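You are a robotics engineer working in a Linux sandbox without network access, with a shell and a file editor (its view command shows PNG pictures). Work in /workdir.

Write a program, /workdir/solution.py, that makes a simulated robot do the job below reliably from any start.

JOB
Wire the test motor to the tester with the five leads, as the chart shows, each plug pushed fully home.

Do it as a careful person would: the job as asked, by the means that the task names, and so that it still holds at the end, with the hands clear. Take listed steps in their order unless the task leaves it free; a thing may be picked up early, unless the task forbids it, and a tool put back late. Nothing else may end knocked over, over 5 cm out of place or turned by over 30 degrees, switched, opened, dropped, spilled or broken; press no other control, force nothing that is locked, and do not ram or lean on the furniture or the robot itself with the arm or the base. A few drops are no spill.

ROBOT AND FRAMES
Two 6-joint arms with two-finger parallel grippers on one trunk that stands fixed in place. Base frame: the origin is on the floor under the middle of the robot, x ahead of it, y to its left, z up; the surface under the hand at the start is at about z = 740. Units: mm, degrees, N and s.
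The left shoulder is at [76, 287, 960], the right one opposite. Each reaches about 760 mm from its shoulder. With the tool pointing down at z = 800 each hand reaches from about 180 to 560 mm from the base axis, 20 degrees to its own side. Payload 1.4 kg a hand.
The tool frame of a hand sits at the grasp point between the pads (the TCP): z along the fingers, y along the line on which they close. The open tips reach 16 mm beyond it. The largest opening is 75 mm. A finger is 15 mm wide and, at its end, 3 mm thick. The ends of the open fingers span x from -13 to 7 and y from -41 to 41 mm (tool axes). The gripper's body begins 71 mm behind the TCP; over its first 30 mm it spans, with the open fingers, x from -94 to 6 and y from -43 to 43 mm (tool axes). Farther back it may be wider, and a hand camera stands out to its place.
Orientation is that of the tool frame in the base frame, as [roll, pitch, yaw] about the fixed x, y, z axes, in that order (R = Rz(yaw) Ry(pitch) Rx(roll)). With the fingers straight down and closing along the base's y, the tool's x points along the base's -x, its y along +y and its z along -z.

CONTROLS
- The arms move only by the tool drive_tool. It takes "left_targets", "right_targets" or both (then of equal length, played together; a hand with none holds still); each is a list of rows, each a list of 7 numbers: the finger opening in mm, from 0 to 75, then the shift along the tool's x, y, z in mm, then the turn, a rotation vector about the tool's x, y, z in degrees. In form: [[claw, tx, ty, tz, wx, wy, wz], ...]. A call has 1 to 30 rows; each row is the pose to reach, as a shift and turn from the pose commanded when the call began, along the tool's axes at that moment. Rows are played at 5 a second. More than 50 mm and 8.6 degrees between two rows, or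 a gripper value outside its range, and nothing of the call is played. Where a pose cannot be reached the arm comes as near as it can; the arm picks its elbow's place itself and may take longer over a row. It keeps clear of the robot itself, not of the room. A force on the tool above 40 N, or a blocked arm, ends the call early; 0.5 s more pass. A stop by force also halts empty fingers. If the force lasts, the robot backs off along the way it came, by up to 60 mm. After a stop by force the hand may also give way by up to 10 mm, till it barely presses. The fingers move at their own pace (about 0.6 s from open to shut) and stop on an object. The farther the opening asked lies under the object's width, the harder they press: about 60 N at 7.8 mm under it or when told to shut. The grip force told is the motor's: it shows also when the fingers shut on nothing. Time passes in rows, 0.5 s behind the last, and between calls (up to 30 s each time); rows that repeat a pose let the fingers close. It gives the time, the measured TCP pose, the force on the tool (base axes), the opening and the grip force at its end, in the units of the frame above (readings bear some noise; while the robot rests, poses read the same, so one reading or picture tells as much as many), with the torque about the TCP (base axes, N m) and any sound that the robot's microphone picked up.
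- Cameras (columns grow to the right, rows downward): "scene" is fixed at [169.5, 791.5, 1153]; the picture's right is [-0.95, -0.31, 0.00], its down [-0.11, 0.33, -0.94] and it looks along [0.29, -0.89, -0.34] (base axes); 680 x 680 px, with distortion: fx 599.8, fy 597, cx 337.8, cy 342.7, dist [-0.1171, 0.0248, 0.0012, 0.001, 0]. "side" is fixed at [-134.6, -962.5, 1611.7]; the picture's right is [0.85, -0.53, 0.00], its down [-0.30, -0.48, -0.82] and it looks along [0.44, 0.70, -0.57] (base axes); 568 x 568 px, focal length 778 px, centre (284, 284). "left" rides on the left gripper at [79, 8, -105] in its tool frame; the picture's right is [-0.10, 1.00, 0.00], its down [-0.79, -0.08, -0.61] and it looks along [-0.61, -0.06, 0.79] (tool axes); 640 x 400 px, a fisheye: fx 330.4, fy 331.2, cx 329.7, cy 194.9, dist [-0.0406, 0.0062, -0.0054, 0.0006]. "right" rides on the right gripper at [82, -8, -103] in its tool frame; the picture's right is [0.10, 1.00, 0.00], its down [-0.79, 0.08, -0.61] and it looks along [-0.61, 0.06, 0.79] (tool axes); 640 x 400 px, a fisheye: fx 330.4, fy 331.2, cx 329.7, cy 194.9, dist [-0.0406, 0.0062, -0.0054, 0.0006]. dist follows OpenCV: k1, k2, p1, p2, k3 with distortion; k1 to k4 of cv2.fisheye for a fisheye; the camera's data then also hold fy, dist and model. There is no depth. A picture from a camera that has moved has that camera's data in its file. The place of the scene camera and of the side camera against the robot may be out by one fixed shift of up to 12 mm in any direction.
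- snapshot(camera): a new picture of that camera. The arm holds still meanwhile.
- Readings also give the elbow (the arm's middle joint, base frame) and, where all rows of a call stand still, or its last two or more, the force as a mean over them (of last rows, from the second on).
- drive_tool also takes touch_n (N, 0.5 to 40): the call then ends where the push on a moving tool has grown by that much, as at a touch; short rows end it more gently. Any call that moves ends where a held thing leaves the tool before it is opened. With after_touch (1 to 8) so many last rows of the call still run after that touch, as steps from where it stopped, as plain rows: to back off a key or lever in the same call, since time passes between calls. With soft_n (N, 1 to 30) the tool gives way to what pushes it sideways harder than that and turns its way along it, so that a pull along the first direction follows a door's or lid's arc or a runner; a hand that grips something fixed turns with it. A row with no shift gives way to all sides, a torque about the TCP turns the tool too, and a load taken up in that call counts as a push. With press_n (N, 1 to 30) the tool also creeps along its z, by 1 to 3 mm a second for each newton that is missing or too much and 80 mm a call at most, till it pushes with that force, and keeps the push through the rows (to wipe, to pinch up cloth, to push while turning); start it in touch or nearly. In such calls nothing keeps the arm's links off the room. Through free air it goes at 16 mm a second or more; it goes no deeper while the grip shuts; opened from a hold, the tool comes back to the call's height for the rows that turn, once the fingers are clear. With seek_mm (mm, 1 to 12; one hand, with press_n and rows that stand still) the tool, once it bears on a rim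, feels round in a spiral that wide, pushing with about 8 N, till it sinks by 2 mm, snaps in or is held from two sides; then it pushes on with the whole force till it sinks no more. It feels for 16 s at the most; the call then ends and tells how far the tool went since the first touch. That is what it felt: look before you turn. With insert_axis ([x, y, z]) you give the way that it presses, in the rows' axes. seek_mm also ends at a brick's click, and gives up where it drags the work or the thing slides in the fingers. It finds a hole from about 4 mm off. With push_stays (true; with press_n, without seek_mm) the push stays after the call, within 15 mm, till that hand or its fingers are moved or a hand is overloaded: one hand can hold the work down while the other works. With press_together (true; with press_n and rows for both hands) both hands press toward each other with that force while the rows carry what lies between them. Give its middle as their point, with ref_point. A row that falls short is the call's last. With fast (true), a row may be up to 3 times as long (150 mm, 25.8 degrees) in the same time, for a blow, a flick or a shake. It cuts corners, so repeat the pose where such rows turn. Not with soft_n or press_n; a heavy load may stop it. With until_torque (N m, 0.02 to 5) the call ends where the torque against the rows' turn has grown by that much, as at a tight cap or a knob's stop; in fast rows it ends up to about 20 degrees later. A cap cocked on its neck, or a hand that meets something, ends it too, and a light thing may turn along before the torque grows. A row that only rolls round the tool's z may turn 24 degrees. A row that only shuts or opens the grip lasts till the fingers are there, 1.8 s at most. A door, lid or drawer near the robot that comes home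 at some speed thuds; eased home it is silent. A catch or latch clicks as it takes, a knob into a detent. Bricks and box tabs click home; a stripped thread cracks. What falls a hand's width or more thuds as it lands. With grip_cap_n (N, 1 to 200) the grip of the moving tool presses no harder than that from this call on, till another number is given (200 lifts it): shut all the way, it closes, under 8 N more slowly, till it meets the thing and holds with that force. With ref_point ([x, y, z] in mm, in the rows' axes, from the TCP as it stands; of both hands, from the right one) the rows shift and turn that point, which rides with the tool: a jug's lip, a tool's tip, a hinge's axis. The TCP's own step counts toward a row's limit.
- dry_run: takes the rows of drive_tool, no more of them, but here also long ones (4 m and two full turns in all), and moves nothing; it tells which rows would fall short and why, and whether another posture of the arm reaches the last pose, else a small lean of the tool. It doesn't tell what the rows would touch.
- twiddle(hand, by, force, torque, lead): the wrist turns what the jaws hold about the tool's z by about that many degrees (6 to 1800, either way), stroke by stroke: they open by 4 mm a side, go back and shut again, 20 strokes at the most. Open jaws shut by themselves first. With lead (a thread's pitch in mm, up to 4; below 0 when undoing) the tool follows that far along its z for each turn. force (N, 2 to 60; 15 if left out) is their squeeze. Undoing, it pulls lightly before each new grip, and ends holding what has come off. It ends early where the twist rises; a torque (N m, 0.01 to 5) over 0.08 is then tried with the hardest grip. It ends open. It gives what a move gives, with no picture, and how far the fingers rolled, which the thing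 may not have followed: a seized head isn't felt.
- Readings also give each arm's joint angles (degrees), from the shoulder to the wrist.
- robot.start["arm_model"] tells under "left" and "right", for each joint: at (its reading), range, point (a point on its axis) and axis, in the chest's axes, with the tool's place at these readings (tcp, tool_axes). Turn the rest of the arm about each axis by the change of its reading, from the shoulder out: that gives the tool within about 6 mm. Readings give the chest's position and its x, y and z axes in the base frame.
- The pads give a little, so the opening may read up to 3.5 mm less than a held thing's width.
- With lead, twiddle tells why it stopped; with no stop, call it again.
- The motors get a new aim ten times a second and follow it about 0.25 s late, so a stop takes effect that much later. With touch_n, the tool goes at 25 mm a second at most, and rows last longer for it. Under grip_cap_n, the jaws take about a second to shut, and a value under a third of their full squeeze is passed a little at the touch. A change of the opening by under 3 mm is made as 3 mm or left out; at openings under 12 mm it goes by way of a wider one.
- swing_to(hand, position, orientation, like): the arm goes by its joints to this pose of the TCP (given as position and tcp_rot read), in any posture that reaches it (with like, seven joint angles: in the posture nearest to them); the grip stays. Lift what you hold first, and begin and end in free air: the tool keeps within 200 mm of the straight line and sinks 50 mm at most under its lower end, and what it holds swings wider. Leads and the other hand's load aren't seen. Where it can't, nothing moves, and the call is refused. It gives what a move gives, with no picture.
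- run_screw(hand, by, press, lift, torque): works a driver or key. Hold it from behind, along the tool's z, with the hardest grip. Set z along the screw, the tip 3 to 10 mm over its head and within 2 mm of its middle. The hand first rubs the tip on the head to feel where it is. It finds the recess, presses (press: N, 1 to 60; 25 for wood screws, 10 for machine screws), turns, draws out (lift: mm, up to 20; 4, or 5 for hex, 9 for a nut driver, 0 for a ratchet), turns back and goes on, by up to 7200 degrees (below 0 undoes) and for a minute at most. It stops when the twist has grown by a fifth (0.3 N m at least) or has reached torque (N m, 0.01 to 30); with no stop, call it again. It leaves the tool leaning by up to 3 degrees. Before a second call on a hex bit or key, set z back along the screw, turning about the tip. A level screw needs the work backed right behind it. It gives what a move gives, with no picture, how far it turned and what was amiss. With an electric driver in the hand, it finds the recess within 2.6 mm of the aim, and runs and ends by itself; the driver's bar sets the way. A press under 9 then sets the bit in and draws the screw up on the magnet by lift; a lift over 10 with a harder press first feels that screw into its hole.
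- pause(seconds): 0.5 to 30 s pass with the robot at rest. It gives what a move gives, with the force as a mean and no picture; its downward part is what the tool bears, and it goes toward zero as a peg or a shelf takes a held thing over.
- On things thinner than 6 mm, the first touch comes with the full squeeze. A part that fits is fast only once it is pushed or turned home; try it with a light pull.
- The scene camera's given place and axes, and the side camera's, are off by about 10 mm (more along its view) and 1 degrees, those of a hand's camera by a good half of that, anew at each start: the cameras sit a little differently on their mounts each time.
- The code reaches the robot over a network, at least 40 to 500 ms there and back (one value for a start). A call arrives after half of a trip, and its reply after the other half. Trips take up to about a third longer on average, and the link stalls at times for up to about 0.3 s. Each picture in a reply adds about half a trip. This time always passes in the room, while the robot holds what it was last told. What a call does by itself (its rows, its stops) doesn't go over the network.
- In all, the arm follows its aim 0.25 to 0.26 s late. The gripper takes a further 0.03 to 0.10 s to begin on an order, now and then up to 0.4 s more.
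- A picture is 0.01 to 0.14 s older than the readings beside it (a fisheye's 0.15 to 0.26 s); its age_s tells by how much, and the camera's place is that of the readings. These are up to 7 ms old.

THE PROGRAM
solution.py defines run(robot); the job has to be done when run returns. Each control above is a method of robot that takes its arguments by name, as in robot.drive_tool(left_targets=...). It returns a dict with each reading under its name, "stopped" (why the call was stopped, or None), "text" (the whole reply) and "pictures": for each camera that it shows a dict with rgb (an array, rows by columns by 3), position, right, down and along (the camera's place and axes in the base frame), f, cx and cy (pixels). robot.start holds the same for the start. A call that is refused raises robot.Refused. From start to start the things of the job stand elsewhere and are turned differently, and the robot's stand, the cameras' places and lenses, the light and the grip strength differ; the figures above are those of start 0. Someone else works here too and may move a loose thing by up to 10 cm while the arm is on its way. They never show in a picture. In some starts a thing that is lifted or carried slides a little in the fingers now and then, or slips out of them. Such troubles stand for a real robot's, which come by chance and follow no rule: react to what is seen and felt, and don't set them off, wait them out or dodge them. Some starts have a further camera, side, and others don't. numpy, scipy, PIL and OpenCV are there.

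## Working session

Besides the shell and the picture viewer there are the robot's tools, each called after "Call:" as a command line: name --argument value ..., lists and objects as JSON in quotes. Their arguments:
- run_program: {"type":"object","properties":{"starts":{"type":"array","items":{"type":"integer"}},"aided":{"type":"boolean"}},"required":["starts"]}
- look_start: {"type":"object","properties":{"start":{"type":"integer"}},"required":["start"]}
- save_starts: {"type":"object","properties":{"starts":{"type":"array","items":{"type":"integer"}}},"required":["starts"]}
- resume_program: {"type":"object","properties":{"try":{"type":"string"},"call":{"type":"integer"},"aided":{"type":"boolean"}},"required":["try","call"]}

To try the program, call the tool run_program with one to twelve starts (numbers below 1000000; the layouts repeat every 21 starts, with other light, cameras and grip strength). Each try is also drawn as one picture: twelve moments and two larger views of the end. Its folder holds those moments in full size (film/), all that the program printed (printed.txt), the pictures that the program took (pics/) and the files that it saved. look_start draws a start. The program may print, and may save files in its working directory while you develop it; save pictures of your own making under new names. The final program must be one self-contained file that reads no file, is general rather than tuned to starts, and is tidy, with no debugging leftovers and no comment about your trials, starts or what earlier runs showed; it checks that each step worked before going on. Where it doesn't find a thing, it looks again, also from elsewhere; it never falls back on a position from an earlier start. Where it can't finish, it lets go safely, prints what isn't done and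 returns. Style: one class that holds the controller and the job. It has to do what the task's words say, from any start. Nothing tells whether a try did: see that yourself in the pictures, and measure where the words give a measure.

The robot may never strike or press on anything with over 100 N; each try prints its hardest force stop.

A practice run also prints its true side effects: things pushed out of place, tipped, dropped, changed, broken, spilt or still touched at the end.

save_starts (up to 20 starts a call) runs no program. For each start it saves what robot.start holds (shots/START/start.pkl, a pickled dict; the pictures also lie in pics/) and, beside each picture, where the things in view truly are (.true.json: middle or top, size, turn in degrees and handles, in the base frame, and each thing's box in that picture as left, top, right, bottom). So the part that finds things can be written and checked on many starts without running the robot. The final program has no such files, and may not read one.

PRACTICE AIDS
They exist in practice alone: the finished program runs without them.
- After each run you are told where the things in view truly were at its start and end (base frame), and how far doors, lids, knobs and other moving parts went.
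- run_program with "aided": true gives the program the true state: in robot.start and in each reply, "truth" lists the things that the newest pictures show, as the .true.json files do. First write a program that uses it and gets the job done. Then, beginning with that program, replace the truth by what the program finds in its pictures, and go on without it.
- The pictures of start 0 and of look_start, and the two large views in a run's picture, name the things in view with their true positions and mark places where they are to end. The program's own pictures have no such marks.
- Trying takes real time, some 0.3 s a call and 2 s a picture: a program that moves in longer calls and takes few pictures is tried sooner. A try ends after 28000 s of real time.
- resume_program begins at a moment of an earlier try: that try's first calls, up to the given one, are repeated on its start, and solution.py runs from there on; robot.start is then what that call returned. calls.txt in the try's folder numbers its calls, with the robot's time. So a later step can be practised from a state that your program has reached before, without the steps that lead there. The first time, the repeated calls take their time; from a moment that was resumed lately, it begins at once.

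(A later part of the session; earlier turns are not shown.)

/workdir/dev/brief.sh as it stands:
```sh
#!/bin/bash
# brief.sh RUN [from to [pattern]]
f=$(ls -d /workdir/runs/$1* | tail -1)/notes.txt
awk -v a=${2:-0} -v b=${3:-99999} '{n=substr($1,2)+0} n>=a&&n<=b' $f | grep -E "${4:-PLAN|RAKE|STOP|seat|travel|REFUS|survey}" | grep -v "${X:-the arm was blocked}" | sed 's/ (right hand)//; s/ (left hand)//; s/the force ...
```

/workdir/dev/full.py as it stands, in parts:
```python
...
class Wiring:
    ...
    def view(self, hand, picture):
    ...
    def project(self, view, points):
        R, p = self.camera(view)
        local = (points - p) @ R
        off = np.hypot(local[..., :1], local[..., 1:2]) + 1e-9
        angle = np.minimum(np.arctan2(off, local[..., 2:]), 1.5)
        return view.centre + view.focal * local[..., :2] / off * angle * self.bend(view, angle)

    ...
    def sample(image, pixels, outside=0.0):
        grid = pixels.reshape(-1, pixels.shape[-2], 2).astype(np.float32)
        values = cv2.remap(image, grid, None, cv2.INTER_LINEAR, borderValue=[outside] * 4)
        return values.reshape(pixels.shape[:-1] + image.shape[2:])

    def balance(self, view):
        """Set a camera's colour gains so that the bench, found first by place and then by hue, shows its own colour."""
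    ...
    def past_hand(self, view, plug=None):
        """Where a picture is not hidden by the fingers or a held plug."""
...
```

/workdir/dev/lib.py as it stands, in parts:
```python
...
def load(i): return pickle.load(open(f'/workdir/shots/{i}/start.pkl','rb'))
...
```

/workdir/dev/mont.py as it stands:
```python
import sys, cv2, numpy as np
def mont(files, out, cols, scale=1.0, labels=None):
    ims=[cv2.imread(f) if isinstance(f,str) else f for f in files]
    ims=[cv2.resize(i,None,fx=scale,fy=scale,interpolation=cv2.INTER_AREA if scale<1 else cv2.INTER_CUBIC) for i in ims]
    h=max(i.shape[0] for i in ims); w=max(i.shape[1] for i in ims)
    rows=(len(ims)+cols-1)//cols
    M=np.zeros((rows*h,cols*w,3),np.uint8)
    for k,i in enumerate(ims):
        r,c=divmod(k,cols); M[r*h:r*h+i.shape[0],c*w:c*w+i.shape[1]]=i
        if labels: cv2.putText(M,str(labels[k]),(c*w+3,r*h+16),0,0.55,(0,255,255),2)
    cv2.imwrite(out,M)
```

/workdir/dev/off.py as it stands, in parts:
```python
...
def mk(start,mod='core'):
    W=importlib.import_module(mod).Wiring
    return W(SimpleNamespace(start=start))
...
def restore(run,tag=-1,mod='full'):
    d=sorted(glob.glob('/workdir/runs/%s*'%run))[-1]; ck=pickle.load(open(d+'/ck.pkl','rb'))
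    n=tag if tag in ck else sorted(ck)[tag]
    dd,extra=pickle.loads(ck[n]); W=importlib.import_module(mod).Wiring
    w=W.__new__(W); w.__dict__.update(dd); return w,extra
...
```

```bash
cd /workdir/dev; cat > t76.py <<'E'
from off import *
rows={}
for s in range(300,380):
    st=pickle.load(open('/workdir/shots/%d/start.pkl'%s,'rb')); w=mk(st,'full'); r=[]
    for h in w.HANDS:
        v=w.view(h,st['pictures'][h]); w.balance(v)
        import itertools
        g=np.array(list(itertools.product(range(200,431,4),range(-420,300,4),[740.]))); px=w.project(v,g); ok=w.sample(w.past_hand(v),px)>.99
        val=w.sample(v.rgb,px)[ok].mean(1); raw=st['pictures'][h]['rgb'].astype(np.float32).mean(2)
        noise=np.median(np.abs(raw-cv2.GaussianBlur(raw,(0,0),1.2))[100:300,200:440])
        grad=np.hypot(*np.gradient(cv2.GaussianBlur(raw,(0,0),.5))); sharp=np.percentile(grad,99.7)/np.percentile(np.hypot(*np.gradient(cv2.GaussianBlur(raw,(0,0),2.5))),99.7)
        r.append([np.median(val),np.percentile(val,90)/np.percentile(val,15),np.ptp(w.gain[h]),noise/np.median(val)*100,sharp,np.mean(raw>np.percentile(raw,99.8)-8)])
    r=np.array(r); rows[s]=dict(dark=-r[:,0].min(),bright=r[:,0].max(),contrast=r[:,1].max(),cast=r[:,2].max(),noise=r[:,3].max(),blur=-r[:,4].min(),burnt=r[:,5].max())
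pick=[]
for k in rows[300]:
    o=sorted(rows,key=lambda s:-rows[s][k]); print(k,[(s,round(float(rows[s][k]),2)) for s in o[:5]],'median %.2f'%rows[o[40]][k]); pick+=[(s,k) for s in o[:4 if k in('contrast','burnt') else 2]]
d={}
for s,k in pick: d.setdefault(s,[]).append(k)
mont([cv2.imread('/workdir/shots/%d/pics/000_right.png'%s)[::-1,::-1].copy() for s in d],'/workdir/view/a.png',5,.42,['%d %s'%(s,' '.join(k)) for s,k in d.items()])
E
python3 t76.py
```

```text
dark [(322, -77.94), (316, -85.1), (310, -87.72), (357, -90.09), (351, -93.54)] median -110.36
bright [(320, 164.29), (335, 157.09), (352, 154.45), (305, 153.05), (339, 150.36)] median 121.86
contrast [(301, 2.49), (329, 2.39), (343, 2.34), (356, 2.24), (370, 2.24)] median 1.83
cast [(332, 0.2), (311, 0.18), (369, 0.17), (309, 0.17), (329, 0.17)] median 0.07
noise [(310, 1.95), (351, 1.83), (336, 1.81), (357, 1.72), (322, 1.59)] median 0.99
blur [(306, -1.95), (322, -1.95), (329, -1.96), (349, -2.03), (367, -2.05)] median -2.33
burnt [(317, 0.04), (342, 0.03), (345, 0.03), (305, 0.02), (322, 0.02)] median 0.01
```

View /workdir/view/a.png

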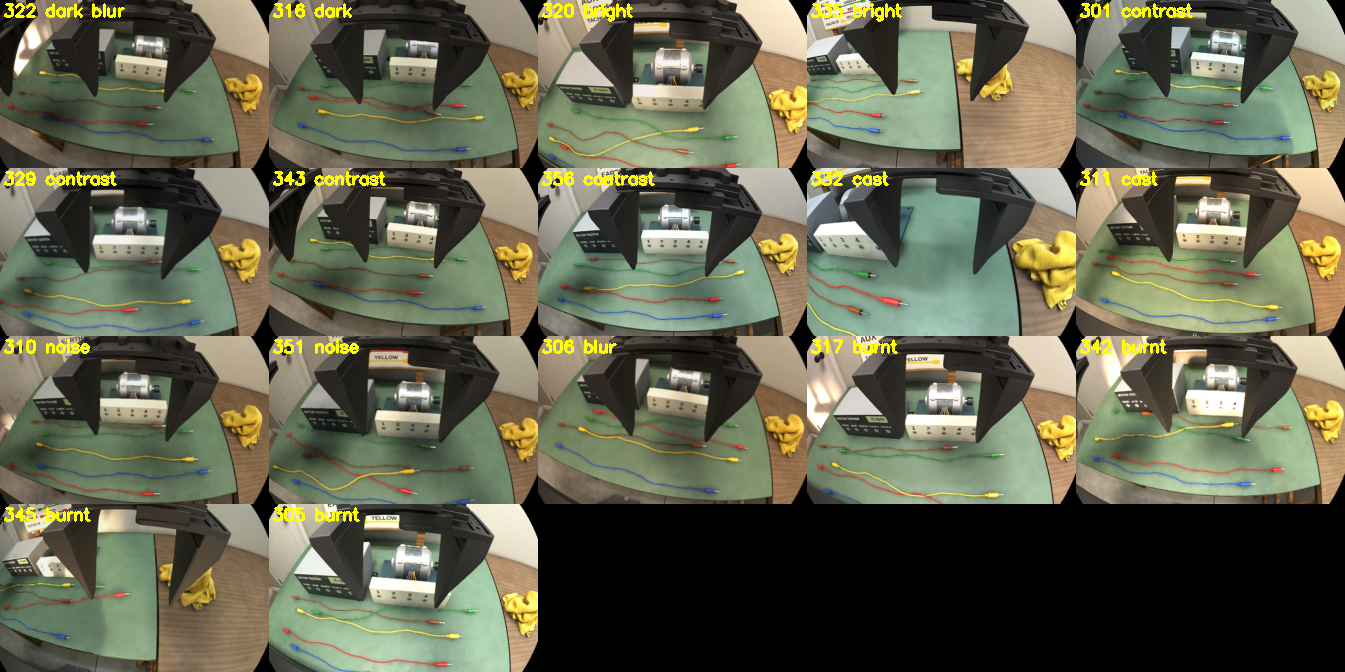

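Call:
run_program --starts '[322,320,329,332,311,310,351,306,317,342,345,305]' --aided true

```text
start 322: the program ran to its end; ended at 987 s after 545 calls; force stops 0; side effects: none; picture: runs/053_start322/film.png
truly, at the start (base frame, mm): brown lead middle [399.0, 105.0, 742.0]; brown plug middle [383.0, 379.0, 746.0], turned -21.0 degrees; brown plug middle [415.0, -168.0, 746.0], turned -34.0 degrees; blue lead middle [311.0, -88.0, 742.0]; blue plug middle [315.0, 186.0, 746.0], turned -15.0 degrees; blue plug middle [307.0, -362.0, 746.0], turned -164.0 degrees; green lead middle [503.0, -44.0, 743.0]; green plug middle [470.0, 225.0, 746.0], turned 9.0 degrees; green plug middle [505.0, -314.0, 746.0], turned -159.0 degrees; red lead middle [327.0, 131.0, 742.0]; red plug middle [304.0, 404.0, 746.0], turned -39.0 degrees; red plug middle [350.0, -142.0, 746.0], turned -139.0 degrees; yellow lead middle [494.0, 54.0, 742.0]; yellow plug middle [509.0, 322.0, 746.0], turned -169.0 degrees; yellow plug middle [488.0, -216.0, 746.0], turned 0.0 degrees
truly, at the end (base frame, mm): brown lead middle [398.0, 70.0, 758.0]; brown plug middle [519.0, 225.0, 785.0], turned 88.0 degrees; brown plug middle [519.0, -92.0, 785.0], turned -86.0 degrees; blue lead middle [399.0, 20.0, 760.0]; blue plug middle [519.0, 180.0, 785.0], turned 90.0 degrees; blue plug middle [519.0, -47.0, 785.0], turned 91.0 degrees; green lead middle [414.0, -50.0, 758.0]; green plug middle [519.0, 135.0, 785.0], turned -96.0 degrees; green plug middle [519.0, -227.0, 785.0], turned 91.0 degrees; red lead middle [389.0, -40.0, 762.0]; red plug middle [519.0, 90.0, 785.0], turned -86.0 degrees; red plug middle [519.0, -182.0, 785.0], turned 65.0 degrees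; yellow lead middle [433.0, 6.0, 760.0]; yellow plug middle [519.0, 45.0, 785.0], turned 72.0 degrees; yellow plug middle [519.0, -137.0, 785.0], turned 87.0 degrees; yellow t-shirt middle [525.0, -636.0, 775.0], its own corners (two of the hem, then the upper outer ends) [[530.0, -556.0, 742.0], [548.0, -631.0, 741.0], [427.0, -653.0, 741.0], [598.0, -576.0, 743.0]], the middle of its top edge [473.0, -728.0, 742.0], 17% lying open
10 filled {'t1': 2} rounds 2

start 320: the program ran to its end; ended at 951 s after 486 calls; force stops 0; side effects: none; picture: runs/053_start320/film.png
truly, at the start (base frame, mm): brown lead middle [314.0, -15.0, 743.0]; brown plug middle [307.0, 252.0, 746.0], turned 1.0 degrees; brown plug middle [303.0, -282.0, 746.0], turned 173.0 degrees; blue lead middle [182.0, -90.0, 742.0]; blue plug middle [185.0, 184.0, 746.0], turned -15.0 degrees; blue plug middle [179.0, -364.0, 746.0], turned -164.0 degrees; green lead middle [370.0, -152.0, 744.0]; green plug middle [395.0, 118.0, 746.0], turned -4.0 degrees; green plug middle [342.0, -420.0, 746.0], turned 180.0 degrees; red lead middle [249.0, -149.0, 742.0]; red plug middle [246.0, 125.0, 746.0], turned -172.0 degrees; red plug middle [253.0, -423.0, 746.0], turned -154.0 degrees; yellow lead middle [294.0, -52.0, 745.0]; yellow plug middle [253.0, 210.0, 746.0], turned 179.0 degrees; yellow plug middle [370.0, -310.0, 747.0], turned 9.0 degrees
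truly, at the end (base frame, mm): brown lead middle [298.0, -35.0, 758.0]; brown plug middle [419.0, 125.0, 785.0], turned 113.0 degrees; brown plug middle [419.0, -192.0, 785.0], turned -86.0 degrees; blue lead middle [292.0, -58.0, 758.0]; blue plug middle [419.0, 80.0, 785.0], turned 91.0 degrees; blue plug middle [419.0, -147.0, 785.0], turned 90.0 degrees; green lead middle [309.0, -145.0, 758.0]; green plug middle [419.0, 35.0, 785.0], turned 92.0 degrees; green plug middle [418.0, -327.0, 785.0], turned 86.0 degrees; red lead middle [288.0, -144.0, 760.0]; red plug middle [419.0, -10.0, 785.0], turned -86.0 degrees; red plug middle [418.0, -282.0, 785.0], turned 117.0 degrees; yellow lead middle [301.0, -104.0, 762.0]; yellow plug middle [419.0, -55.0, 785.0], turned -91.0 degrees; yellow plug middle [419.0, -237.0, 785.0], turned 123.0 degrees; yellow t-shirt middle [425.0, -736.0, 775.0], its own corners (two of the hem, then the upper outer ends) [[430.0, -656.0, 742.0], [448.0, -731.0, 741.0], [327.0, -753.0, 741.0], [498.0, -676.0, 743.0]], the middle of its top edge [373.0, -828.0, 742.0], 17% lying open
10 filled {} rounds 2

start 329: the program ran to its end; ended at 923 s after 530 calls; force stops 0; side effects: none; picture: runs/053_start329/film.png
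truly, at the start (base frame, mm): brown lead middle [462.0, -63.0, 743.0]; brown plug middle [414.0, 206.0, 746.0], turned -1.0 degrees; brown plug middle [522.0, -330.0, 746.0], turned -177.0 degrees; blue lead middle [292.0, -168.0, 742.0]; blue plug middle [282.0, 105.0, 746.0], turned -12.0 degrees; blue plug middle [302.0, -442.0, 746.0], turned -162.0 degrees; green lead middle [495.0, -198.0, 742.0]; green plug middle [499.0, 76.0, 746.0], turned -7.0 degrees; green plug middle [491.0, -472.0, 746.0], turned -165.0 degrees; red lead middle [319.0, 21.0, 742.0]; red plug middle [286.0, 293.0, 746.0], turned -37.0 degrees; red plug middle [353.0, -251.0, 746.0], turned -137.0 degrees; yellow lead middle [371.0, -144.0, 742.0]; yellow plug middle [368.0, 130.0, 746.0], turned -162.0 degrees; yellow plug middle [373.0, -418.0, 746.0], turned -11.0 degrees
truly, at the end (base frame, mm): brown lead middle [397.0, -37.0, 758.0]; brown plug middle [519.0, 125.0, 785.0], turned -99.0 degrees; brown plug middle [519.0, -192.0, 785.0], turned 90.0 degrees; blue lead middle [384.0, -35.0, 759.0]; blue plug middle [519.0, 80.0, 785.0], turned -93.0 degrees; blue plug middle [519.0, -147.0, 785.0], turned 91.0 degrees; green lead middle [409.0, -147.0, 757.0]; green plug middle [519.0, 35.0, 785.0], turned -95.0 degrees; green plug middle [519.0, -327.0, 785.0], turned 166.0 degrees; red lead middle [388.0, -145.0, 760.0]; red plug middle [519.0, -10.0, 785.0], turned 105.0 degrees; red plug middle [519.0, -282.0, 785.0], turned 83.0 degrees; yellow lead middle [379.0, -157.0, 758.0]; yellow plug middle [519.0, -55.0, 785.0], turned -93.0 degrees; yellow plug middle [519.0, -237.0, 785.0], turned 113.0 degrees; yellow t-shirt middle [525.0, -736.0, 775.0], its own corners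 (two of the hem, then the upper outer ends) [[530.0, -656.0, 742.0], [548.0, -731.0, 741.0], [427.0, -753.0, 741.0], [598.0, -676.0, 743.0]], the middle of its top edge [473.0, -828.0, 742.0], 17% lying open
10 filled {} rounds 2

start 332: the program ran to its end; ended at 988 s after 528 calls; force stops 0; side effects: none; picture: runs/053_start332/film.png
truly, at the start (base frame, mm): brown lead middle [362.0, 127.0, 742.0]; brown plug middle [370.0, 400.0, 746.0], turned -26.0 degrees; brown plug middle [354.0, -147.0, 746.0], turned -39.0 degrees; blue lead middle [237.0, -7.0, 742.0]; blue plug middle [234.0, 267.0, 746.0], turned -13.0 degrees; blue plug middle [241.0, -281.0, 746.0], turned -163.0 degrees; green lead middle [438.0, 131.0, 742.0]; green plug middle [441.0, 405.0, 746.0], turned -9.0 degrees; green plug middle [436.0, -143.0, 746.0], turned -162.0 degrees; red lead middle [401.0, 51.0, 742.0]; red plug middle [414.0, 325.0, 746.0], turned -47.0 degrees; red plug middle [389.0, -222.0, 746.0], turned -147.0 degrees; yellow lead middle [311.0, -18.0, 742.0]; yellow plug middle [344.0, 254.0, 746.0], turned -170.0 degrees; yellow plug middle [278.0, -289.0, 746.0], turned -19.0 degrees; yellow t-shirt middle [475.0, -586.0, 775.0], its own corners (two of the hem, then the upper outer ends) [[480.0, -506.0, 742.0], [498.0, -582.0, 741.0], [377.0, -603.0, 741.0], [548.0, -526.0, 743.0]], the middle of its top edge [422.0, -678.0, 742.0], 17% lying open
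truly, at the end (base frame, mm): brown lead middle [347.0, 113.0, 758.0]; brown plug middle [469.0, 275.0, 785.0], turned 86.0 degrees; brown plug middle [469.0, -42.0, 785.0], turned -85.0 degrees; blue lead middle [347.0, 76.0, 760.0]; blue plug middle [469.0, 230.0, 785.0], turned 92.0 degrees; blue plug middle [469.0, 3.0, 785.0], turned 90.0 degrees; green lead middle [371.0, 30.0, 762.0]; green plug middle [469.0, 185.0, 785.0], turned 90.0 degrees; green plug middle [469.0, -177.0, 785.0], turned 85.0 degrees; red lead middle [379.0, 35.0, 757.0]; red plug middle [469.0, 140.0, 785.0], turned 90.0 degrees; red plug middle [469.0, -132.0, 785.0], turned 90.0 degrees; yellow lead middle [329.0, -3.0, 758.0]; yellow plug middle [469.0, 95.0, 785.0], turned -93.0 degrees; yellow plug middle [469.0, -87.0, 785.0], turned 79.0 degrees; yellow t-shirt middle [475.0, -586.0, 775.0], its own corners (two of the hem, then the upper outer ends) [[480.0, -506.0, 742.0], [498.0, -582.0, 741.0], [377.0, -603.0, 741.0], [548.0, -526.0, 743.0]], the middle of its top edge [422.0, -678.0, 742.0], 17% lying open
10 filled {'t2': 1} rounds 2

start 311: the program ran to its end; ended at 870 s after 517 calls; force stops 0; side effects: none; picture: runs/053_start311/film.png
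truly, at the start (base frame, mm): brown lead middle [362.0, 127.0, 742.0]; brown plug middle [370.0, 400.0, 746.0], turned -26.0 degrees; brown plug middle [354.0, -147.0, 746.0], turned -39.0 degrees; blue lead middle [237.0, -7.0, 742.0]; blue plug middle [234.0, 267.0, 746.0], turned -13.0 degrees; blue plug middle [241.0, -281.0, 746.0], turned -163.0 degrees; green lead middle [438.0, 131.0, 742.0]; green plug middle [441.0, 405.0, 746.0], turned -9.0 degrees; green plug middle [436.0, -143.0, 746.0], turned -162.0 degrees; red lead middle [401.0, 51.0, 742.0]; red plug middle [414.0, 325.0, 746.0], turned -47.0 degrees; red plug middle [389.0, -222.0, 746.0], turned -147.0 degrees; yellow lead middle [311.0, -18.0, 742.0]; yellow plug middle [344.0, 254.0, 746.0], turned -170.0 degrees; yellow plug middle [278.0, -289.0, 746.0], turned -19.0 degrees
truly, at the end (base frame, mm): brown lead middle [347.0, 114.0, 758.0]; brown plug middle [469.0, 275.0, 785.0], turned -40.0 degrees; brown plug middle [469.0, -42.0, 785.0], turned 62.0 degrees; blue lead middle [338.0, 85.0, 761.0]; blue plug middle [469.0, 230.0, 785.0], turned 14.0 degrees; blue plug middle [469.0, 3.0, 785.0], turned -109.0 degrees; green lead middle [371.0, 31.0, 759.0]; green plug middle [469.0, 185.0, 785.0], turned 79.0 degrees; green plug middle [469.0, -177.0, 785.0], turned 85.0 degrees; red lead middle [388.0, 41.0, 757.0]; red plug middle [469.0, 140.0, 785.0], turned 77.0 degrees; red plug middle [469.0, -132.0, 785.0], turned 90.0 degrees; yellow lead middle [329.0, -9.0, 759.0]; yellow plug middle [469.0, 95.0, 785.0], turned 90.0 degrees; yellow plug middle [469.0, -87.0, 785.0], turned 71.0 degrees; yellow t-shirt middle [475.0, -586.0, 775.0], its own corners (two of the hem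, then the upper outer ends) [[480.0, -506.0, 742.0], [498.0, -582.0, 741.0], [377.0, -603.0, 741.0], [548.0, -526.0, 743.0]], the middle of its top edge [422.0, -678.0, 742.0], 17% lying open
10 filled {} rounds 2

start 310: the program ran to its end; ended at 870 s after 523 calls; force stops 0; side effects: none; picture: runs/053_start310/film.png
truly, at the start (base frame, mm): brown lead middle [507.0, -58.0, 742.0]; brown plug middle [511.0, 215.0, 746.0], turned -19.0 degrees; brown plug middle [519.0, -332.0, 746.0], turned -19.0 degrees; blue lead middle [330.0, -205.0, 742.0]; blue plug middle [316.0, 68.0, 746.0], turned -11.0 degrees; blue plug middle [344.0, -479.0, 746.0], turned -161.0 degrees; green lead middle [473.0, -162.0, 742.0]; green plug middle [446.0, 111.0, 746.0], turned -3.0 degrees; green plug middle [500.0, -435.0, 746.0], turned -158.0 degrees; red lead middle [279.0, -30.0, 742.0]; red plug middle [277.0, 244.0, 746.0], turned -44.0 degrees; red plug middle [281.0, -304.0, 746.0], turned -144.0 degrees; yellow lead middle [395.0, -160.0, 742.0]; yellow plug middle [399.0, 114.0, 746.0], turned -164.0 degrees; yellow plug middle [389.0, -434.0, 746.0], turned -13.0 degrees
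truly, at the end (base frame, mm): brown lead middle [400.0, -33.0, 757.0]; brown plug middle [519.0, 125.0, 785.0], turned -91.0 degrees; brown plug middle [519.0, -192.0, 785.0], turned 91.0 degrees; blue lead middle [384.0, -34.0, 759.0]; blue plug middle [519.0, 80.0, 785.0], turned -93.0 degrees; blue plug middle [519.0, -147.0, 785.0], turned 94.0 degrees; green lead middle [409.0, -147.0, 757.0]; green plug middle [519.0, 35.0, 785.0], turned -99.0 degrees; green plug middle [519.0, -327.0, 785.0], turned -94.0 degrees; red lead middle [389.0, -137.0, 758.0]; red plug middle [519.0, -10.0, 785.0], turned -84.0 degrees; red plug middle [519.0, -282.0, 785.0], turned 52.0 degrees; yellow lead middle [388.0, -176.0, 759.0]; yellow plug middle [519.0, -55.0, 785.0], turned -102.0 degrees; yellow plug middle [519.0, -237.0, 785.0], turned -176.0 degrees; yellow t-shirt middle [525.0, -736.0, 775.0], its own corners (two of the hem, then the upper outer ends) [[530.0, -656.0, 742.0], [548.0, -732.0, 741.0], [427.0, -753.0, 741.0], [598.0, -676.0, 743.0]], the middle of its top edge [472.0, -828.0, 742.0], 17% lying open
10 filled {'m0': 1} rounds 2

start 351: the program ran to its end; ended at 1108 s after 527 calls; force stops 0; side effects: none; picture: runs/053_start351/film.png
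truly, at the start (base frame, mm): brown lead middle [366.0, -91.0, 743.0]; brown plug middle [359.0, 183.0, 746.0], turned -178.0 degrees; brown plug middle [368.0, -365.0, 746.0], turned -2.0 degrees; blue lead middle [255.0, -80.0, 742.0]; blue plug middle [250.0, 194.0, 746.0], turned -10.0 degrees; blue plug middle [261.0, -354.0, 746.0], turned -166.0 degrees; green lead middle [467.0, 35.0, 742.0]; green plug middle [493.0, 307.0, 746.0], turned -21.0 degrees; green plug middle [446.0, -238.0, 746.0], turned -170.0 degrees; red lead middle [365.0, 81.0, 742.0]; red plug middle [431.0, 347.0, 746.0], turned -23.0 degrees; red plug middle [296.0, -184.0, 746.0], turned -175.0 degrees; yellow lead middle [297.0, 70.0, 743.0]; yellow plug middle [266.0, 335.0, 746.0], turned -172.0 degrees; yellow plug middle [358.0, -187.0, 746.0], turned 10.0 degrees
truly, at the end (base frame, mm): brown lead middle [354.0, -9.0, 758.0]; brown plug middle [469.0, 175.0, 785.0], turned -126.0 degrees; brown plug middle [469.0, -142.0, 785.0], turned 87.0 degrees; blue lead middle [351.0, -28.0, 758.0]; blue plug middle [469.0, 130.0, 785.0], turned -106.0 degrees; blue plug middle [469.0, -97.0, 785.0], turned 91.0 degrees; green lead middle [364.0, -73.0, 759.0]; green plug middle [469.0, 85.0, 785.0], turned 65.0 degrees; green plug middle [469.0, -277.0, 785.0], turned 63.0 degrees; red lead middle [365.0, -55.0, 757.0]; red plug middle [469.0, 40.0, 785.0], turned 86.0 degrees; red plug middle [469.0, -232.0, 785.0], turned 89.0 degrees; yellow lead middle [327.0, -93.0, 765.0]; yellow plug middle [469.0, -5.0, 785.0], turned 90.0 degrees; yellow plug middle [469.0, -187.0, 785.0], turned 90.0 degrees; yellow t-shirt middle [475.0, -686.0, 775.0], its own corners (two of the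 hem, then the upper outer ends) [[480.0, -606.0, 742.0], [498.0, -681.0, 741.0], [377.0, -703.0, 741.0], [548.0, -626.0, 743.0]], the middle of its top edge [423.0, -778.0, 742.0], 17% lying open
10 filled {} rounds 2

start 306: the program ran to its end; ended at 756 s after 433 calls; force stops 0; side effects: none; picture: runs/053_start306/film.png
truly, at the start (base frame, mm): brown lead middle [411.0, -87.0, 742.0]; brown plug middle [397.0, 187.0, 746.0], turned -32.0 degrees; brown plug middle [424.0, -361.0, 746.0], turned -36.0 degrees; blue lead middle [297.0, -135.0, 742.0]; blue plug middle [310.0, 138.0, 746.0], turned -17.0 degrees; blue plug middle [283.0, -409.0, 746.0], turned -166.0 degrees; green lead middle [483.0, -222.0, 743.0]; green plug middle [454.0, 45.0, 746.0], turned 179.0 degrees; green plug middle [526.0, -490.0, 746.0], turned -171.0 degrees; red lead middle [462.0, -248.0, 742.0]; red plug middle [491.0, 25.0, 746.0], turned -164.0 degrees; red plug middle [438.0, -521.0, 746.0], turned -168.0 degrees; yellow lead middle [395.0, -215.0, 742.0]; yellow plug middle [401.0, 58.0, 746.0], turned 178.0 degrees; yellow plug middle [389.0, -489.0, 746.0], turned -11.0 degrees
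truly, at the end (base frame, mm): brown lead middle [397.0, -85.0, 758.0]; brown plug middle [519.0, 75.0, 785.0], turned -86.0 degrees; brown plug middle [519.0, -242.0, 785.0], turned 89.0 degrees; blue lead middle [384.0, -88.0, 759.0]; blue plug middle [519.0, 30.0, 785.0], turned -80.0 degrees; blue plug middle [519.0, -197.0, 785.0], turned 8.0 degrees; green lead middle [408.0, -199.0, 757.0]; green plug middle [519.0, -15.0, 785.0], turned -92.0 degrees; green plug middle [519.0, -377.0, 785.0], turned 88.0 degrees; red lead middle [402.0, -203.0, 760.0]; red plug middle [519.0, -60.0, 785.0], turned -90.0 degrees; red plug middle [519.0, -332.0, 785.0], turned 111.0 degrees; yellow lead middle [382.0, -196.0, 758.0]; yellow plug middle [519.0, -105.0, 785.0], turned -108.0 degrees; yellow plug middle [519.0, -287.0, 785.0], turned 95.0 degrees; yellow t-shirt middle [525.0, -786.0, 775.0], its own corners (two of the hem, then the upper outer ends) [[530.0, -706.0, 742.0], [548.0, -782.0, 741.0], [427.0, -803.0, 741.0], [598.0, -726.0, 743.0]], the middle of its top edge [472.0, -878.0, 742.0], 17% lying open
10 filled {} rounds 2

start 317: the program ran to its end; ended at 1614 s after 820 calls; force stops 0; side effects: none; picture: runs/053_start317/film.png
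truly, at the start (base frame, mm): brown lead middle [378.0, -31.0, 742.0]; brown plug middle [352.0, 242.0, 746.0], turned -19.0 degrees; brown plug middle [403.0, -303.0, 746.0], turned -32.0 degrees; blue lead middle [192.0, -171.0, 742.0]; blue plug middle [179.0, 103.0, 746.0], turned -9.0 degrees; blue plug middle [206.0, -445.0, 746.0], turned -148.0 degrees; green lead middle [364.0, -182.0, 742.0]; green plug middle [353.0, 92.0, 746.0], turned -6.0 degrees; green plug middle [376.0, -456.0, 746.0], turned -160.0 degrees; red lead middle [250.0, -74.0, 743.0]; red plug middle [258.0, 199.0, 746.0], turned -178.0 degrees; red plug middle [201.0, -338.0, 750.0], turned -37.0 degrees; yellow lead middle [265.0, -163.0, 743.0]; yellow plug middle [288.0, 107.0, 746.0], turned -7.0 degrees; yellow plug middle [247.0, -435.0, 746.0], turned -19.0 degrees
truly, at the end (base frame, mm): brown lead middle [305.0, -92.0, 757.0]; brown plug middle [419.0, 75.0, 785.0], turned -92.0 degrees; brown plug middle [419.0, -242.0, 785.0], turned 91.0 degrees; blue lead middle [293.0, -112.0, 757.0]; blue plug middle [419.0, 30.0, 785.0], turned 86.0 degrees; blue plug middle [419.0, -197.0, 785.0], turned 48.0 degrees; green lead middle [313.0, -197.0, 759.0]; green plug middle [419.0, -15.0, 785.0], turned -98.0 degrees; green plug middle [419.0, -377.0, 785.0], turned 85.0 degrees; red lead middle [307.0, -155.0, 758.0]; red plug middle [419.0, -60.0, 785.0], turned 90.0 degrees; red plug middle [419.0, -332.0, 785.0], turned 62.0 degrees; yellow lead middle [285.0, -176.0, 758.0]; yellow plug middle [419.0, -105.0, 785.0], turned -123.0 degrees; yellow plug middle [419.0, -287.0, 785.0], turned 82.0 degrees; yellow t-shirt middle [425.0, -786.0, 775.0], its own corners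 (two of the hem, then the upper outer ends) [[430.0, -706.0, 742.0], [448.0, -781.0, 741.0], [327.0, -803.0, 741.0], [498.0, -726.0, 743.0]], the middle of its top edge [373.0, -878.0, 742.0], 17% lying open
10 filled {'m1': 4, 't1': 1} rounds 2

start 342: the program ran to its end; ended at 1056 s after 631 calls; force stops 1, the hardest at 40 N; side effects: none; picture: runs/053_start342/film.png
truly, at the start (base frame, mm): brown lead middle [500.0, -168.0, 742.0]; brown plug middle [523.0, 103.0, 746.0], turned -10.0 degrees; brown plug middle [487.0, -441.0, 746.0], turned -156.0 degrees; blue lead middle [293.0, 4.0, 742.0]; blue plug middle [297.0, 278.0, 746.0], turned -15.0 degrees; blue plug middle [288.0, -270.0, 746.0], turned -165.0 degrees; green lead middle [485.0, 11.0, 743.0]; green plug middle [537.0, 279.0, 746.0], turned -13.0 degrees; green plug middle [435.0, -259.0, 746.0], turned 173.0 degrees; red lead middle [329.0, -100.0, 742.0]; red plug middle [329.0, 174.0, 746.0], turned -44.0 degrees; red plug middle [329.0, -374.0, 746.0], turned -144.0 degrees; yellow lead middle [435.0, 46.0, 742.0]; yellow plug middle [379.0, 313.0, 746.0], turned -155.0 degrees; yellow plug middle [489.0, -222.0, 746.0], turned 4.0 degrees
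truly, at the end (base frame, mm): brown lead middle [415.0, -18.0, 760.0]; brown plug middle [519.0, 175.0, 785.0], turned 91.0 degrees; brown plug middle [519.0, -142.0, 785.0], turned 90.0 degrees; blue lead middle [389.0, -15.0, 760.0]; blue plug middle [519.0, 130.0, 785.0], turned 94.0 degrees; blue plug middle [519.0, -97.0, 785.0], turned -90.0 degrees; green lead middle [414.0, -73.0, 760.0]; green plug middle [519.0, 85.0, 785.0], turned -89.0 degrees; green plug middle [519.0, -277.0, 785.0], turned 89.0 degrees; red lead middle [393.0, -110.0, 760.0]; red plug middle [519.0, 40.0, 785.0], turned -92.0 degrees; red plug middle [519.0, -232.0, 785.0], turned 105.0 degrees; yellow lead middle [386.0, -63.0, 758.0]; yellow plug middle [519.0, -5.0, 785.0], turned 88.0 degrees; yellow plug middle [519.0, -187.0, 785.0], turned 85.0 degrees; yellow t-shirt middle [525.0, -686.0, 775.0], its own corners (two of the hem, then the upper outer ends) [[530.0, -606.0, 742.0], [548.0, -682.0, 741.0], [427.0, -703.0, 741.0], [598.0, -626.0, 743.0]], the middle of its top edge [472.0, -778.0, 742.0], 17% lying open
10 filled {'t2': 1, 'm0': 1, 'm3': 1} rounds 2

start 345: the program ran to its end; ended at 1025 s after 591 calls; force stops 0; side effects: none; picture: runs/053_start345/film.png
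truly, at the start (base frame, mm): brown lead middle [434.0, 69.0, 742.0]; brown plug middle [459.0, 342.0, 746.0], turned -6.0 degrees; brown plug middle [415.0, -204.0, 747.0], turned -178.0 degrees; blue lead middle [288.0, 40.0, 742.0]; blue plug middle [292.0, 314.0, 746.0], turned -15.0 degrees; blue plug middle [285.0, -234.0, 746.0], turned -164.0 degrees; green lead middle [479.0, -33.0, 742.0]; green plug middle [469.0, 240.0, 746.0], turned -3.0 degrees; green plug middle [486.0, -306.0, 746.0], turned -11.0 degrees; red lead middle [397.0, -130.0, 742.0]; red plug middle [336.0, 137.0, 746.0], turned -129.0 degrees; red plug middle [458.0, -397.0, 746.0], turned -151.0 degrees; yellow lead middle [460.0, 90.0, 747.0]; yellow plug middle [406.0, 359.0, 746.0], turned -171.0 degrees; yellow plug middle [485.0, -182.0, 746.0], turned 8.0 degrees; yellow t-shirt middle [525.0, -636.0, 775.0], its own corners (two of the hem, then the upper outer ends) [[530.0, -556.0, 742.0], [548.0, -631.0, 741.0], [427.0, -653.0, 741.0], [598.0, -576.0, 743.0]], the middle of its top edge [473.0, -728.0, 742.0], 17% lying open
truly, at the end (base frame, mm): brown lead middle [410.0, 66.0, 759.0]; brown plug middle [519.0, 225.0, 785.0], turned 32.0 degrees; brown plug middle [519.0, -92.0, 785.0], turned -89.0 degrees; blue lead middle [387.0, 39.0, 760.0]; blue plug middle [519.0, 180.0, 785.0], turned -68.0 degrees; blue plug middle [519.0, -47.0, 785.0], turned -89.0 degrees; green lead middle [420.0, -24.0, 759.0]; green plug middle [519.0, 135.0, 785.0], turned 40.0 degrees; green plug middle [519.0, -227.0, 785.0], turned 90.0 degrees; red lead middle [397.0, -29.0, 760.0]; red plug middle [519.0, 90.0, 785.0], turned -90.0 degrees; red plug middle [519.0, -182.0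, 785.0], turned -95.0 degrees; yellow lead middle [398.0, 7.0, 763.0]; yellow plug middle [519.0, 45.0, 785.0], turned 90.0 degrees; yellow plug middle [519.0, -137.0, 785.0], turned 90.0 degrees; yellow t-shirt middle [525.0, -636.0, 775.0], its own corners (two of the hem, then the upper outer ends) [[530.0, -556.0, 742.0], [548.0, -631.0, 741.0], [427.0, -653.0, 741.0], [598.0, -576.0, 743.0]], the middle of its top edge [473.0, -728.0, 742.0], 17% lying open
10 filled {'t2': 1, 'm3': 1} rounds 2

start 305: the program ran to its end; ended at 1032 s after 502 calls; force stops 0; side effects: none; picture: runs/053_start305/film.png
truly, at the start (base frame, mm): brown lead middle [390.0, -101.0, 742.0]; brown plug middle [399.0, 173.0, 746.0], turned -24.0 degrees; brown plug middle [380.0, -375.0, 746.0], turned -48.0 degrees; blue lead middle [200.0, -195.0, 742.0]; blue plug middle [208.0, 78.0, 746.0], turned -16.0 degrees; blue plug middle [193.0, -469.0, 746.0], turned -165.0 degrees; green lead middle [397.0, -238.0, 743.0]; green plug middle [359.0, 26.0, 746.0], turned -180.0 degrees; green plug middle [428.0, -507.0, 746.0], turned -173.0 degrees; red lead middle [252.0, -125.0, 742.0]; red plug middle [253.0, 149.0, 746.0], turned -44.0 degrees; red plug middle [251.0, -399.0, 746.0], turned -144.0 degrees; yellow lead middle [342.0, -162.0, 742.0]; yellow plug middle [348.0, 111.0, 746.0], turned -177.0 degrees; yellow plug middle [337.0, -436.0, 746.0], turned -4.0 degrees
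truly, at the end (base frame, mm): brown lead middle [326.0, -111.0, 757.0]; brown plug middle [419.0, 75.0, 785.0], turned 78.0 degrees; brown plug middle [419.0, -242.0, 785.0], turned 40.0 degrees; blue lead middle [283.0, -80.0, 759.0]; blue plug middle [419.0, 30.0, 785.0], turned -91.0 degrees; blue plug middle [418.0, -197.0, 785.0], turned 70.0 degrees; green lead middle [310.0, -195.0, 757.0]; green plug middle [419.0, -15.0, 785.0], turned -93.0 degrees; green plug middle [419.0, -377.0, 785.0], turned -81.0 degrees; red lead middle [291.0, -182.0, 756.0]; red plug middle [419.0, -60.0, 785.0], turned -88.0 degrees; red plug middle [419.0, -332.0, 785.0], turned -77.0 degrees; yellow lead middle [298.0, -206.0, 759.0]; yellow plug middle [419.0, -105.0, 785.0], turned -90.0 degrees; yellow plug middle [418.0, -287.0, 785.0], turned 92.0 degrees; yellow t-shirt middle [425.0, -786.0, 775.0], its own corners (two of the hem, then the upper outer ends) [[430.0, -706.0, 742.0], [448.0, -782.0, 741.0], [327.0, -803.0, 741.0], [498.0, -726.0, 743.0]], the middle of its top edge [372.0, -878.0, 742.0], 17% lying open
10 filled {} rounds 2
```

```bash
cd /workdir/dev; cp ../solution.py ../sol_053.py
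for d in ../runs/053_*; do echo -n "$(basename $d | cut -c10-) "; grep -E "DRAWN|DRAPED|SNAGGED|TUG" $d/notes.txt | cut -c1-30 | tr '\n' ';'; grep chart $d/notes.txt | tail -1 | sed 's/.*) //'; done; echo; W=150 ./brief.sh 053_start342 0 9999 'STOP'; python3 t69.py 053 2>&1 | tail -5 | cut -c1-200; W=125 ./brief.sh 053_start317 0 9999 'PLAN brown \(motor|STOP|seat \(motor 1' | head -20
```

```text
305 [0.31 0.73]
306 [0.43 1.35]
310 [0.39 1.47]
311 [0.27 0.81]
317 #207 SNAGGED [red];[0.25 0.72]
320 [0.26 0.77]
322 #200 DRAWN 25;[0.3 1.37]
329 [0.3 0.65]
332 [0.29 0.71]
342 #80 DRAWN 45;[0.33 1.47]
345 #466 SNAGGED [brown];[0.19 2.15]
351 [0.26 0.72]

#514 STOP right row 6: force at 40 N 
053_start317 48 left ('forearm', '5') [59.0, 45.0, 39.0, 33.0, 28.0] [318.0, 162.0, 771.0] [-0.6, -0.05, -0.8] 1 5
135 stopped in row # (# hand): the arm was blocked; the commanded pose is now the measured one
2 the # forearm leant on something, up to # N
1 stopped in row # (# hand): the held thing # the tool; the commanded pose is now the measured one
1 stopped in row # (# hand): the force on the tool passed its limit at # N (the readings are from after the stop
#80 PLAN brown (motor 1) right {0 15 12 0 0 0 23 8.7 6.2} (([ 330.3 -235. 746.5]) (-83.47535642019437)) False
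#194 PLAN brown (motor 1) right {24 41 0 0 -8.7 0 30 12.7 21.7} None False
#500 PLAN brown (motor 1) right {180 15 0 0 0 0 23 8.4 31.9} (([ 270.3 -294.6 746.5]) (-76.3180941644772)) False
#523 PLAN brown (motor 1) right {24 41 0 0 -8.7 0 30 6.7 20.9} None False
#570 PLAN brown (motor 1) right {12 41 0 0 -8.7 0 26.1 5.9 21} None False
#602 PLAN brown (motor 1) right {0 15 0 0 8 0 23 2.9 35.3} (([ 270.3 -348.6 746.5]) (-82.7740773886664)) False
#624 PLAN brown (motor 1) right {0 41 0 0 -8.7 0 23 5.7 21.5} None False
#708 PLAN brown (motor 1) right {180 -10 0 0 0 0 23 1.7 12.4} (([ 270.3 -362.9 746.5]) (-78.60363422159837)) False
#733 PLAN brown (motor 1) right {0 41 0 0 -8.7 0 23 2.2 10.8} None False
#766 seat (motor 1) brown 20 5 0.71 6.7 (424 -236 785 y1 p0) T(412 -243 785 t90)
#775 seat (motor 1) brown 20 5 0.71 0.1 (430 -236 785 y1 p0) T(419 -242 785 t89)
#788 seat (motor 1) brown 20 5 0.72 0.2 (430 -236 785 y1 p0) T(419 -242 785 t89)
```

```bash
cd /workdir/dev; W=135 ./brief.sh 053_start342 498 520 '.' | tail -9; echo; W=125 ./brief.sh 053_start317 523 700 'held|spot|press|gap' | head -30
```

```text
#499 press (12 8) tip [10.4 -2.9 0.6] 
#500 press ((16.37882019082778) 24) tip [15. -0.5 0.4] SNAP
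#503 seat (tester 2) green 30 6 0.72 0.2 (514 82 785 y-1 p0) T(519 85 785 t90)
#503 MARK right
#508 scan 2 red 2.63 (319 -377 746 y-89 p0.2) T(329 -376 747 t90) yellow 2.75 (380 273 747 y87 p-0.2) T(385 277 747 t90)
#508 PLAN yellow (tester 4) right {0 41 0 0 -8.7 0 23 1.3 22.5} None False
#512 spot 0.78 0.82 57 (382 280 746 y87 p1.9) T(385 277 747 t90) 0
#514 STOP right row 6: force at 40 N 
#517 down -4.5 [ 0.6 1.7 2.8 0.5 -0.1 -0.1] [-1.1 -2.4 2.6]

#527 spot 0.67 0.62 29 (269 -307 743 y-104 p-0.3) T(260 -309 747 t89) 0
#543 gap 11.2 [9.4 0. 4.5] [ 0. -0.1]
#545 held 0.50 0.54 [10. -0.6 4.3] [-0.4 0.1]
#548 held 0.44 0.61 [17.5 -0.5 5.6] [-0.7 -0.8]
#550 held 0.60 0.65 [17.5 -0.5 5.6] [-0.7 -0.8]
#552 held 0.58 0.63 [17.5 -0.5 5.6] [-0.7 -0.8]
#552 held felt [29.8 -0.1 2.3] [-0.7 -0.8]
#554 held 0.60 0.64 [29.8 -0.1 2.3] [-0.7 -0.8]
#556 held felt [39.8 0.2 -0.3] [-0.7 -0.8]
#558 held 0.53 0.59 [39.8 0.2 -0.3] [-0.7 -0.8]
#574 spot 0.56 0.63 28 (274 -314 745 y-93 p0.5) T(266 -323 749 t78) 0
#580 gap 11.5 [8.2 0. 4.6] [ 0. -0.4]
#582 held 0.44 0.53 [-0.8 -0.6 3.6] [ 1.8 -0.2]
#585 held 0.39 0.49 [-0.8 -0.6 3.6] [ 1.8 -0.2]
#587 held 0.39 0.45 [-0.8 -0.6 3.6] [ 1.8 -0.2]
#589 held 0.38 0.44 [-0.8 -0.6 3.6] [ 1.8 -0.2]
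#589 held felt [13.5 -0. -0.8] [ 1.8 -0.2]
#591 held 0.41 0.51 [13.5 -0. -0.8] [ 1.8 -0.2]
#606 spot 0.54 0.62 80 (282 -319 746 y-81 p-0.2) T(272 -326 748 t80) 0
#611 gap 11.5 [-8.2 0. 1.3] [ 0. 25.8]
#628 spot 0.55 0.58 43 (271 -336 747 y-86 p0.4) T(263 -348 749 t76) 0
#637 gap 11.8 [9.6 0. 4.5] [ 0. -0.2]
#639 held 0.49 0.54 [10.4 -0.4 3.6] [ 1.3 -0.8]
#642 held 0.43 0.54 [ 6.1 -0.4 12.3] [0.8 4.3]
#647 press (6 3.5) tip [ 2.2 -1.8 -1.4] 
#648 press (12 8) tip [ 4.1 -1.9 -3. ] 
#654 press (6 3.5) tip [ 2. -0.8 -5.2] 
#655 press (12 8) tip [ 4.1 -1.2 -6.3] 
#661 press (6 3.5) tip [ 2.4 0.6 -0.2] 
#662 press (12 8) tip [ 4. -0. 0.] 
```

```bash
cd /workdir/dev; python3 - <<'E'
from off import *
log={e[0]:e for e in pickle.load(open('/workdir/runs/053_start342/log.pkl','rb'))}
w,_=restore('053_start342',503)
for n in range(511,519):
    e=log[n]; r=e[3]
    if e[1]=='snapshot': continue
    print(n,e[1],r['right_position'],r['right_tcp_rot'],'F',r['right_wrist_force'],'T',r.get('right_torque'),'q',r['right_joint angles'],'elbow',r['right_elbow'],(r['stopped'] or '')[:50], np.round(e[2].get('right_targets',[[0]])[-1],1))
print(log[514][3]['text'][:500])
E
sed -n 143,160p core.py; sed -n 449,465p core.py
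```

```text
511 swing_to [381.5, 267.5, 791.1] [-175.1, 42.0, -90.4] F [-0.7, -1.5, -0.9] T [-0.02, -0.02, -0.04] q [57.9, 78.3, 0.0, 28.3, 33.9, 73.9, -24.0] elbow [208.1, -64.1, 1014.0]  [0]
513 drive_tool [377.9, 276.6, 785.4] [-175.0, 42.8, -89.6] F [-0.4, -1.6, 0.6] T [0.01, -0.05, 0.0] q [58.5, 82.7, 0.0, 21.1, 35.8, 73.5, -23.8] elbow [206.9, -59.9, 993.2]  [23.  13.4 11.1 20.6 -1.7  0.9  0.3]
514 drive_tool [380.1, 277.0, 773.0] [-174.9, 43.1, -89.6] F [-2.8, -3.0, 0.0] T [0.06, -0.03, -0.03] q [58.4, 83.5, 0.0, 22.5, 33.3, 73.5, -23.8] elbow [207.9, -60.2, 990.0] stopped in row 6 (right hand): the force on the to [23.  11.1 -4.5 10.2  0.9 -0.1  0.1]
515 drive_tool [378.3, 278.3, 771.9] [-174.9, 43.0, -89.6] F [-1.5, -1.2, 0.5] T [0.04, 0.01, 0.0] q [58.5, 85.0, 0.0, 19.5, 35.0, 73.5, -23.8] elbow [208.0, -59.1, 982.9]  [23.   7.8  4.2  5.2 -0.1  1.3  0.4]
516 drive_tool [379.3, 278.0, 771.5] [-175.0, 43.1, -89.6] F [-0.4, -1.3, 1.2] T [0.02, 0.01, 0.04] q [58.4, 84.3, 0.0, 21.2, 33.8, 73.4, -23.8] elbow [207.9, -58.8, 986.2]  [23.  -0.1 -2.3  0.8  0.  -0.6 -0.2]
517 drive_tool [378.8, 278.3, 771.2] [-175.0, 43.1, -89.8] F [-1.1, -2.4, 2.6] T [-0.01, 0.06, 0.05] q [58.5, 84.4, 0.0, 21.0, 33.9, 73.5, -23.6] elbow [207.9, -58.8, 986.2]  [23.   4.8  1.3  4.2  0.2  0.4  0.1]
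518 drive_tool [378.6, 276.7, 774.5] [-175.4, 42.5, -90.1] F [0.3, 0.4, -0.5] T [-0.05, 0.01, 0.03] q [58.5, 87.1, 0.0, 14.4, 38.5, 73.5, -23.6] elbow [208.3, -57.9, 973.0]  [ 23.  -24.6  -3.8 -19.1   0.2  -1.7  -0.3]
time_s: 867.0
left_position: [261.2, 483.9, 956.6]
left_tcp_rot: [179.7, 7.9, 178.9]
left_wrist_force: [-0.5, -0.7, 0.3]
left_mean force: [1.11, 0.68, 0.75]
left_torque: [0.02, 0.03, 0.0]
left_finger_gap: 11.5
left_grip_force: 0.0
left_joint angles: [-39.4, 1.8, 0.0, 107.2, 64.8, 85.1, -40.2]
left_elbow: [81.9, 318.1, 1224.0]
right_position: [380.1, 277.0, 773.0]
right_tcp_rot: [-174.9, 43.1, -89.6]
right_wrist_force: [-2.8, -3.0, 0.0]
right_mean force: [1.18, -0.8, 3.42]
right_torque: [0.06, -0
    def solve(self, hand, pose):
        """Joint angles for a pose, and its margin: the degrees left to a joint's limit or the mm left at the wrist."""
        low, high = np.array(self.model[hand]["range"])[self.JOINTS].T
        side = 1 if hand == "left" else -1
        bearing = np.degrees(np.arctan2(300 - side * pose[1][1], pose[1][0] - 60))
        q = np.array([bearing, 35.0, 105.0, 35.0, 90.0, 0.0])
        weight = np.array([1, 1, 1, 3, 3, 3.0])
        for _ in range(30):
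            reached, jacobian = self.chain(hand, q)
            error, jacobian = self.twist(reached, pose) * weight, jacobian * weight[:, None]
            if np.linalg.norm(error) < 0.3:
                ahead, across = side * self.unit(jacobian[3:, 4]), self.unit(jacobian[3:, 3])
                wrist = pose[1] + pose[0] @ self.WRIST
                housing = wrist + 75 * ahead + 10 * side * across + 15 * np.cross(across, ahead)
                return q, min(*(q - low), *(high - q), q[2] - 18, self.distance(housing, self.obstacles()) - 23)
            step = np.linalg.solve(jacobian.T @ jacobian + 0.02 * np.eye(6), jacobian.T @ error)
            q += step * min(1, 30 / np.abs(step).max())
        return q, -90.0
    def drive(self, hand, path, **options):
        """Play a list of commanded poses; tells whether the arm got through them."""
        for first in range(0, len(path), 30):
            part = path[first:first + 30]
            try:
                self.state = self.robot.drive_tool(**self.rows(hand, part), **options)
            except self.robot.Refused:
                self.note("REFUSED drive")
                return False
            self.aim[hand] = part[-1]
            self.snapped |= "snap" in str(self.state.get("heard"))
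            if self.state["stopped"] or "out of reach" in self.state["text"]:
                self.note("STOP", hand, self.state["stopped"], [v for k, v in self.state.items() if "out of reach" in k])
                self.aim[hand] = self.reading(hand)
                return False
        return True
```

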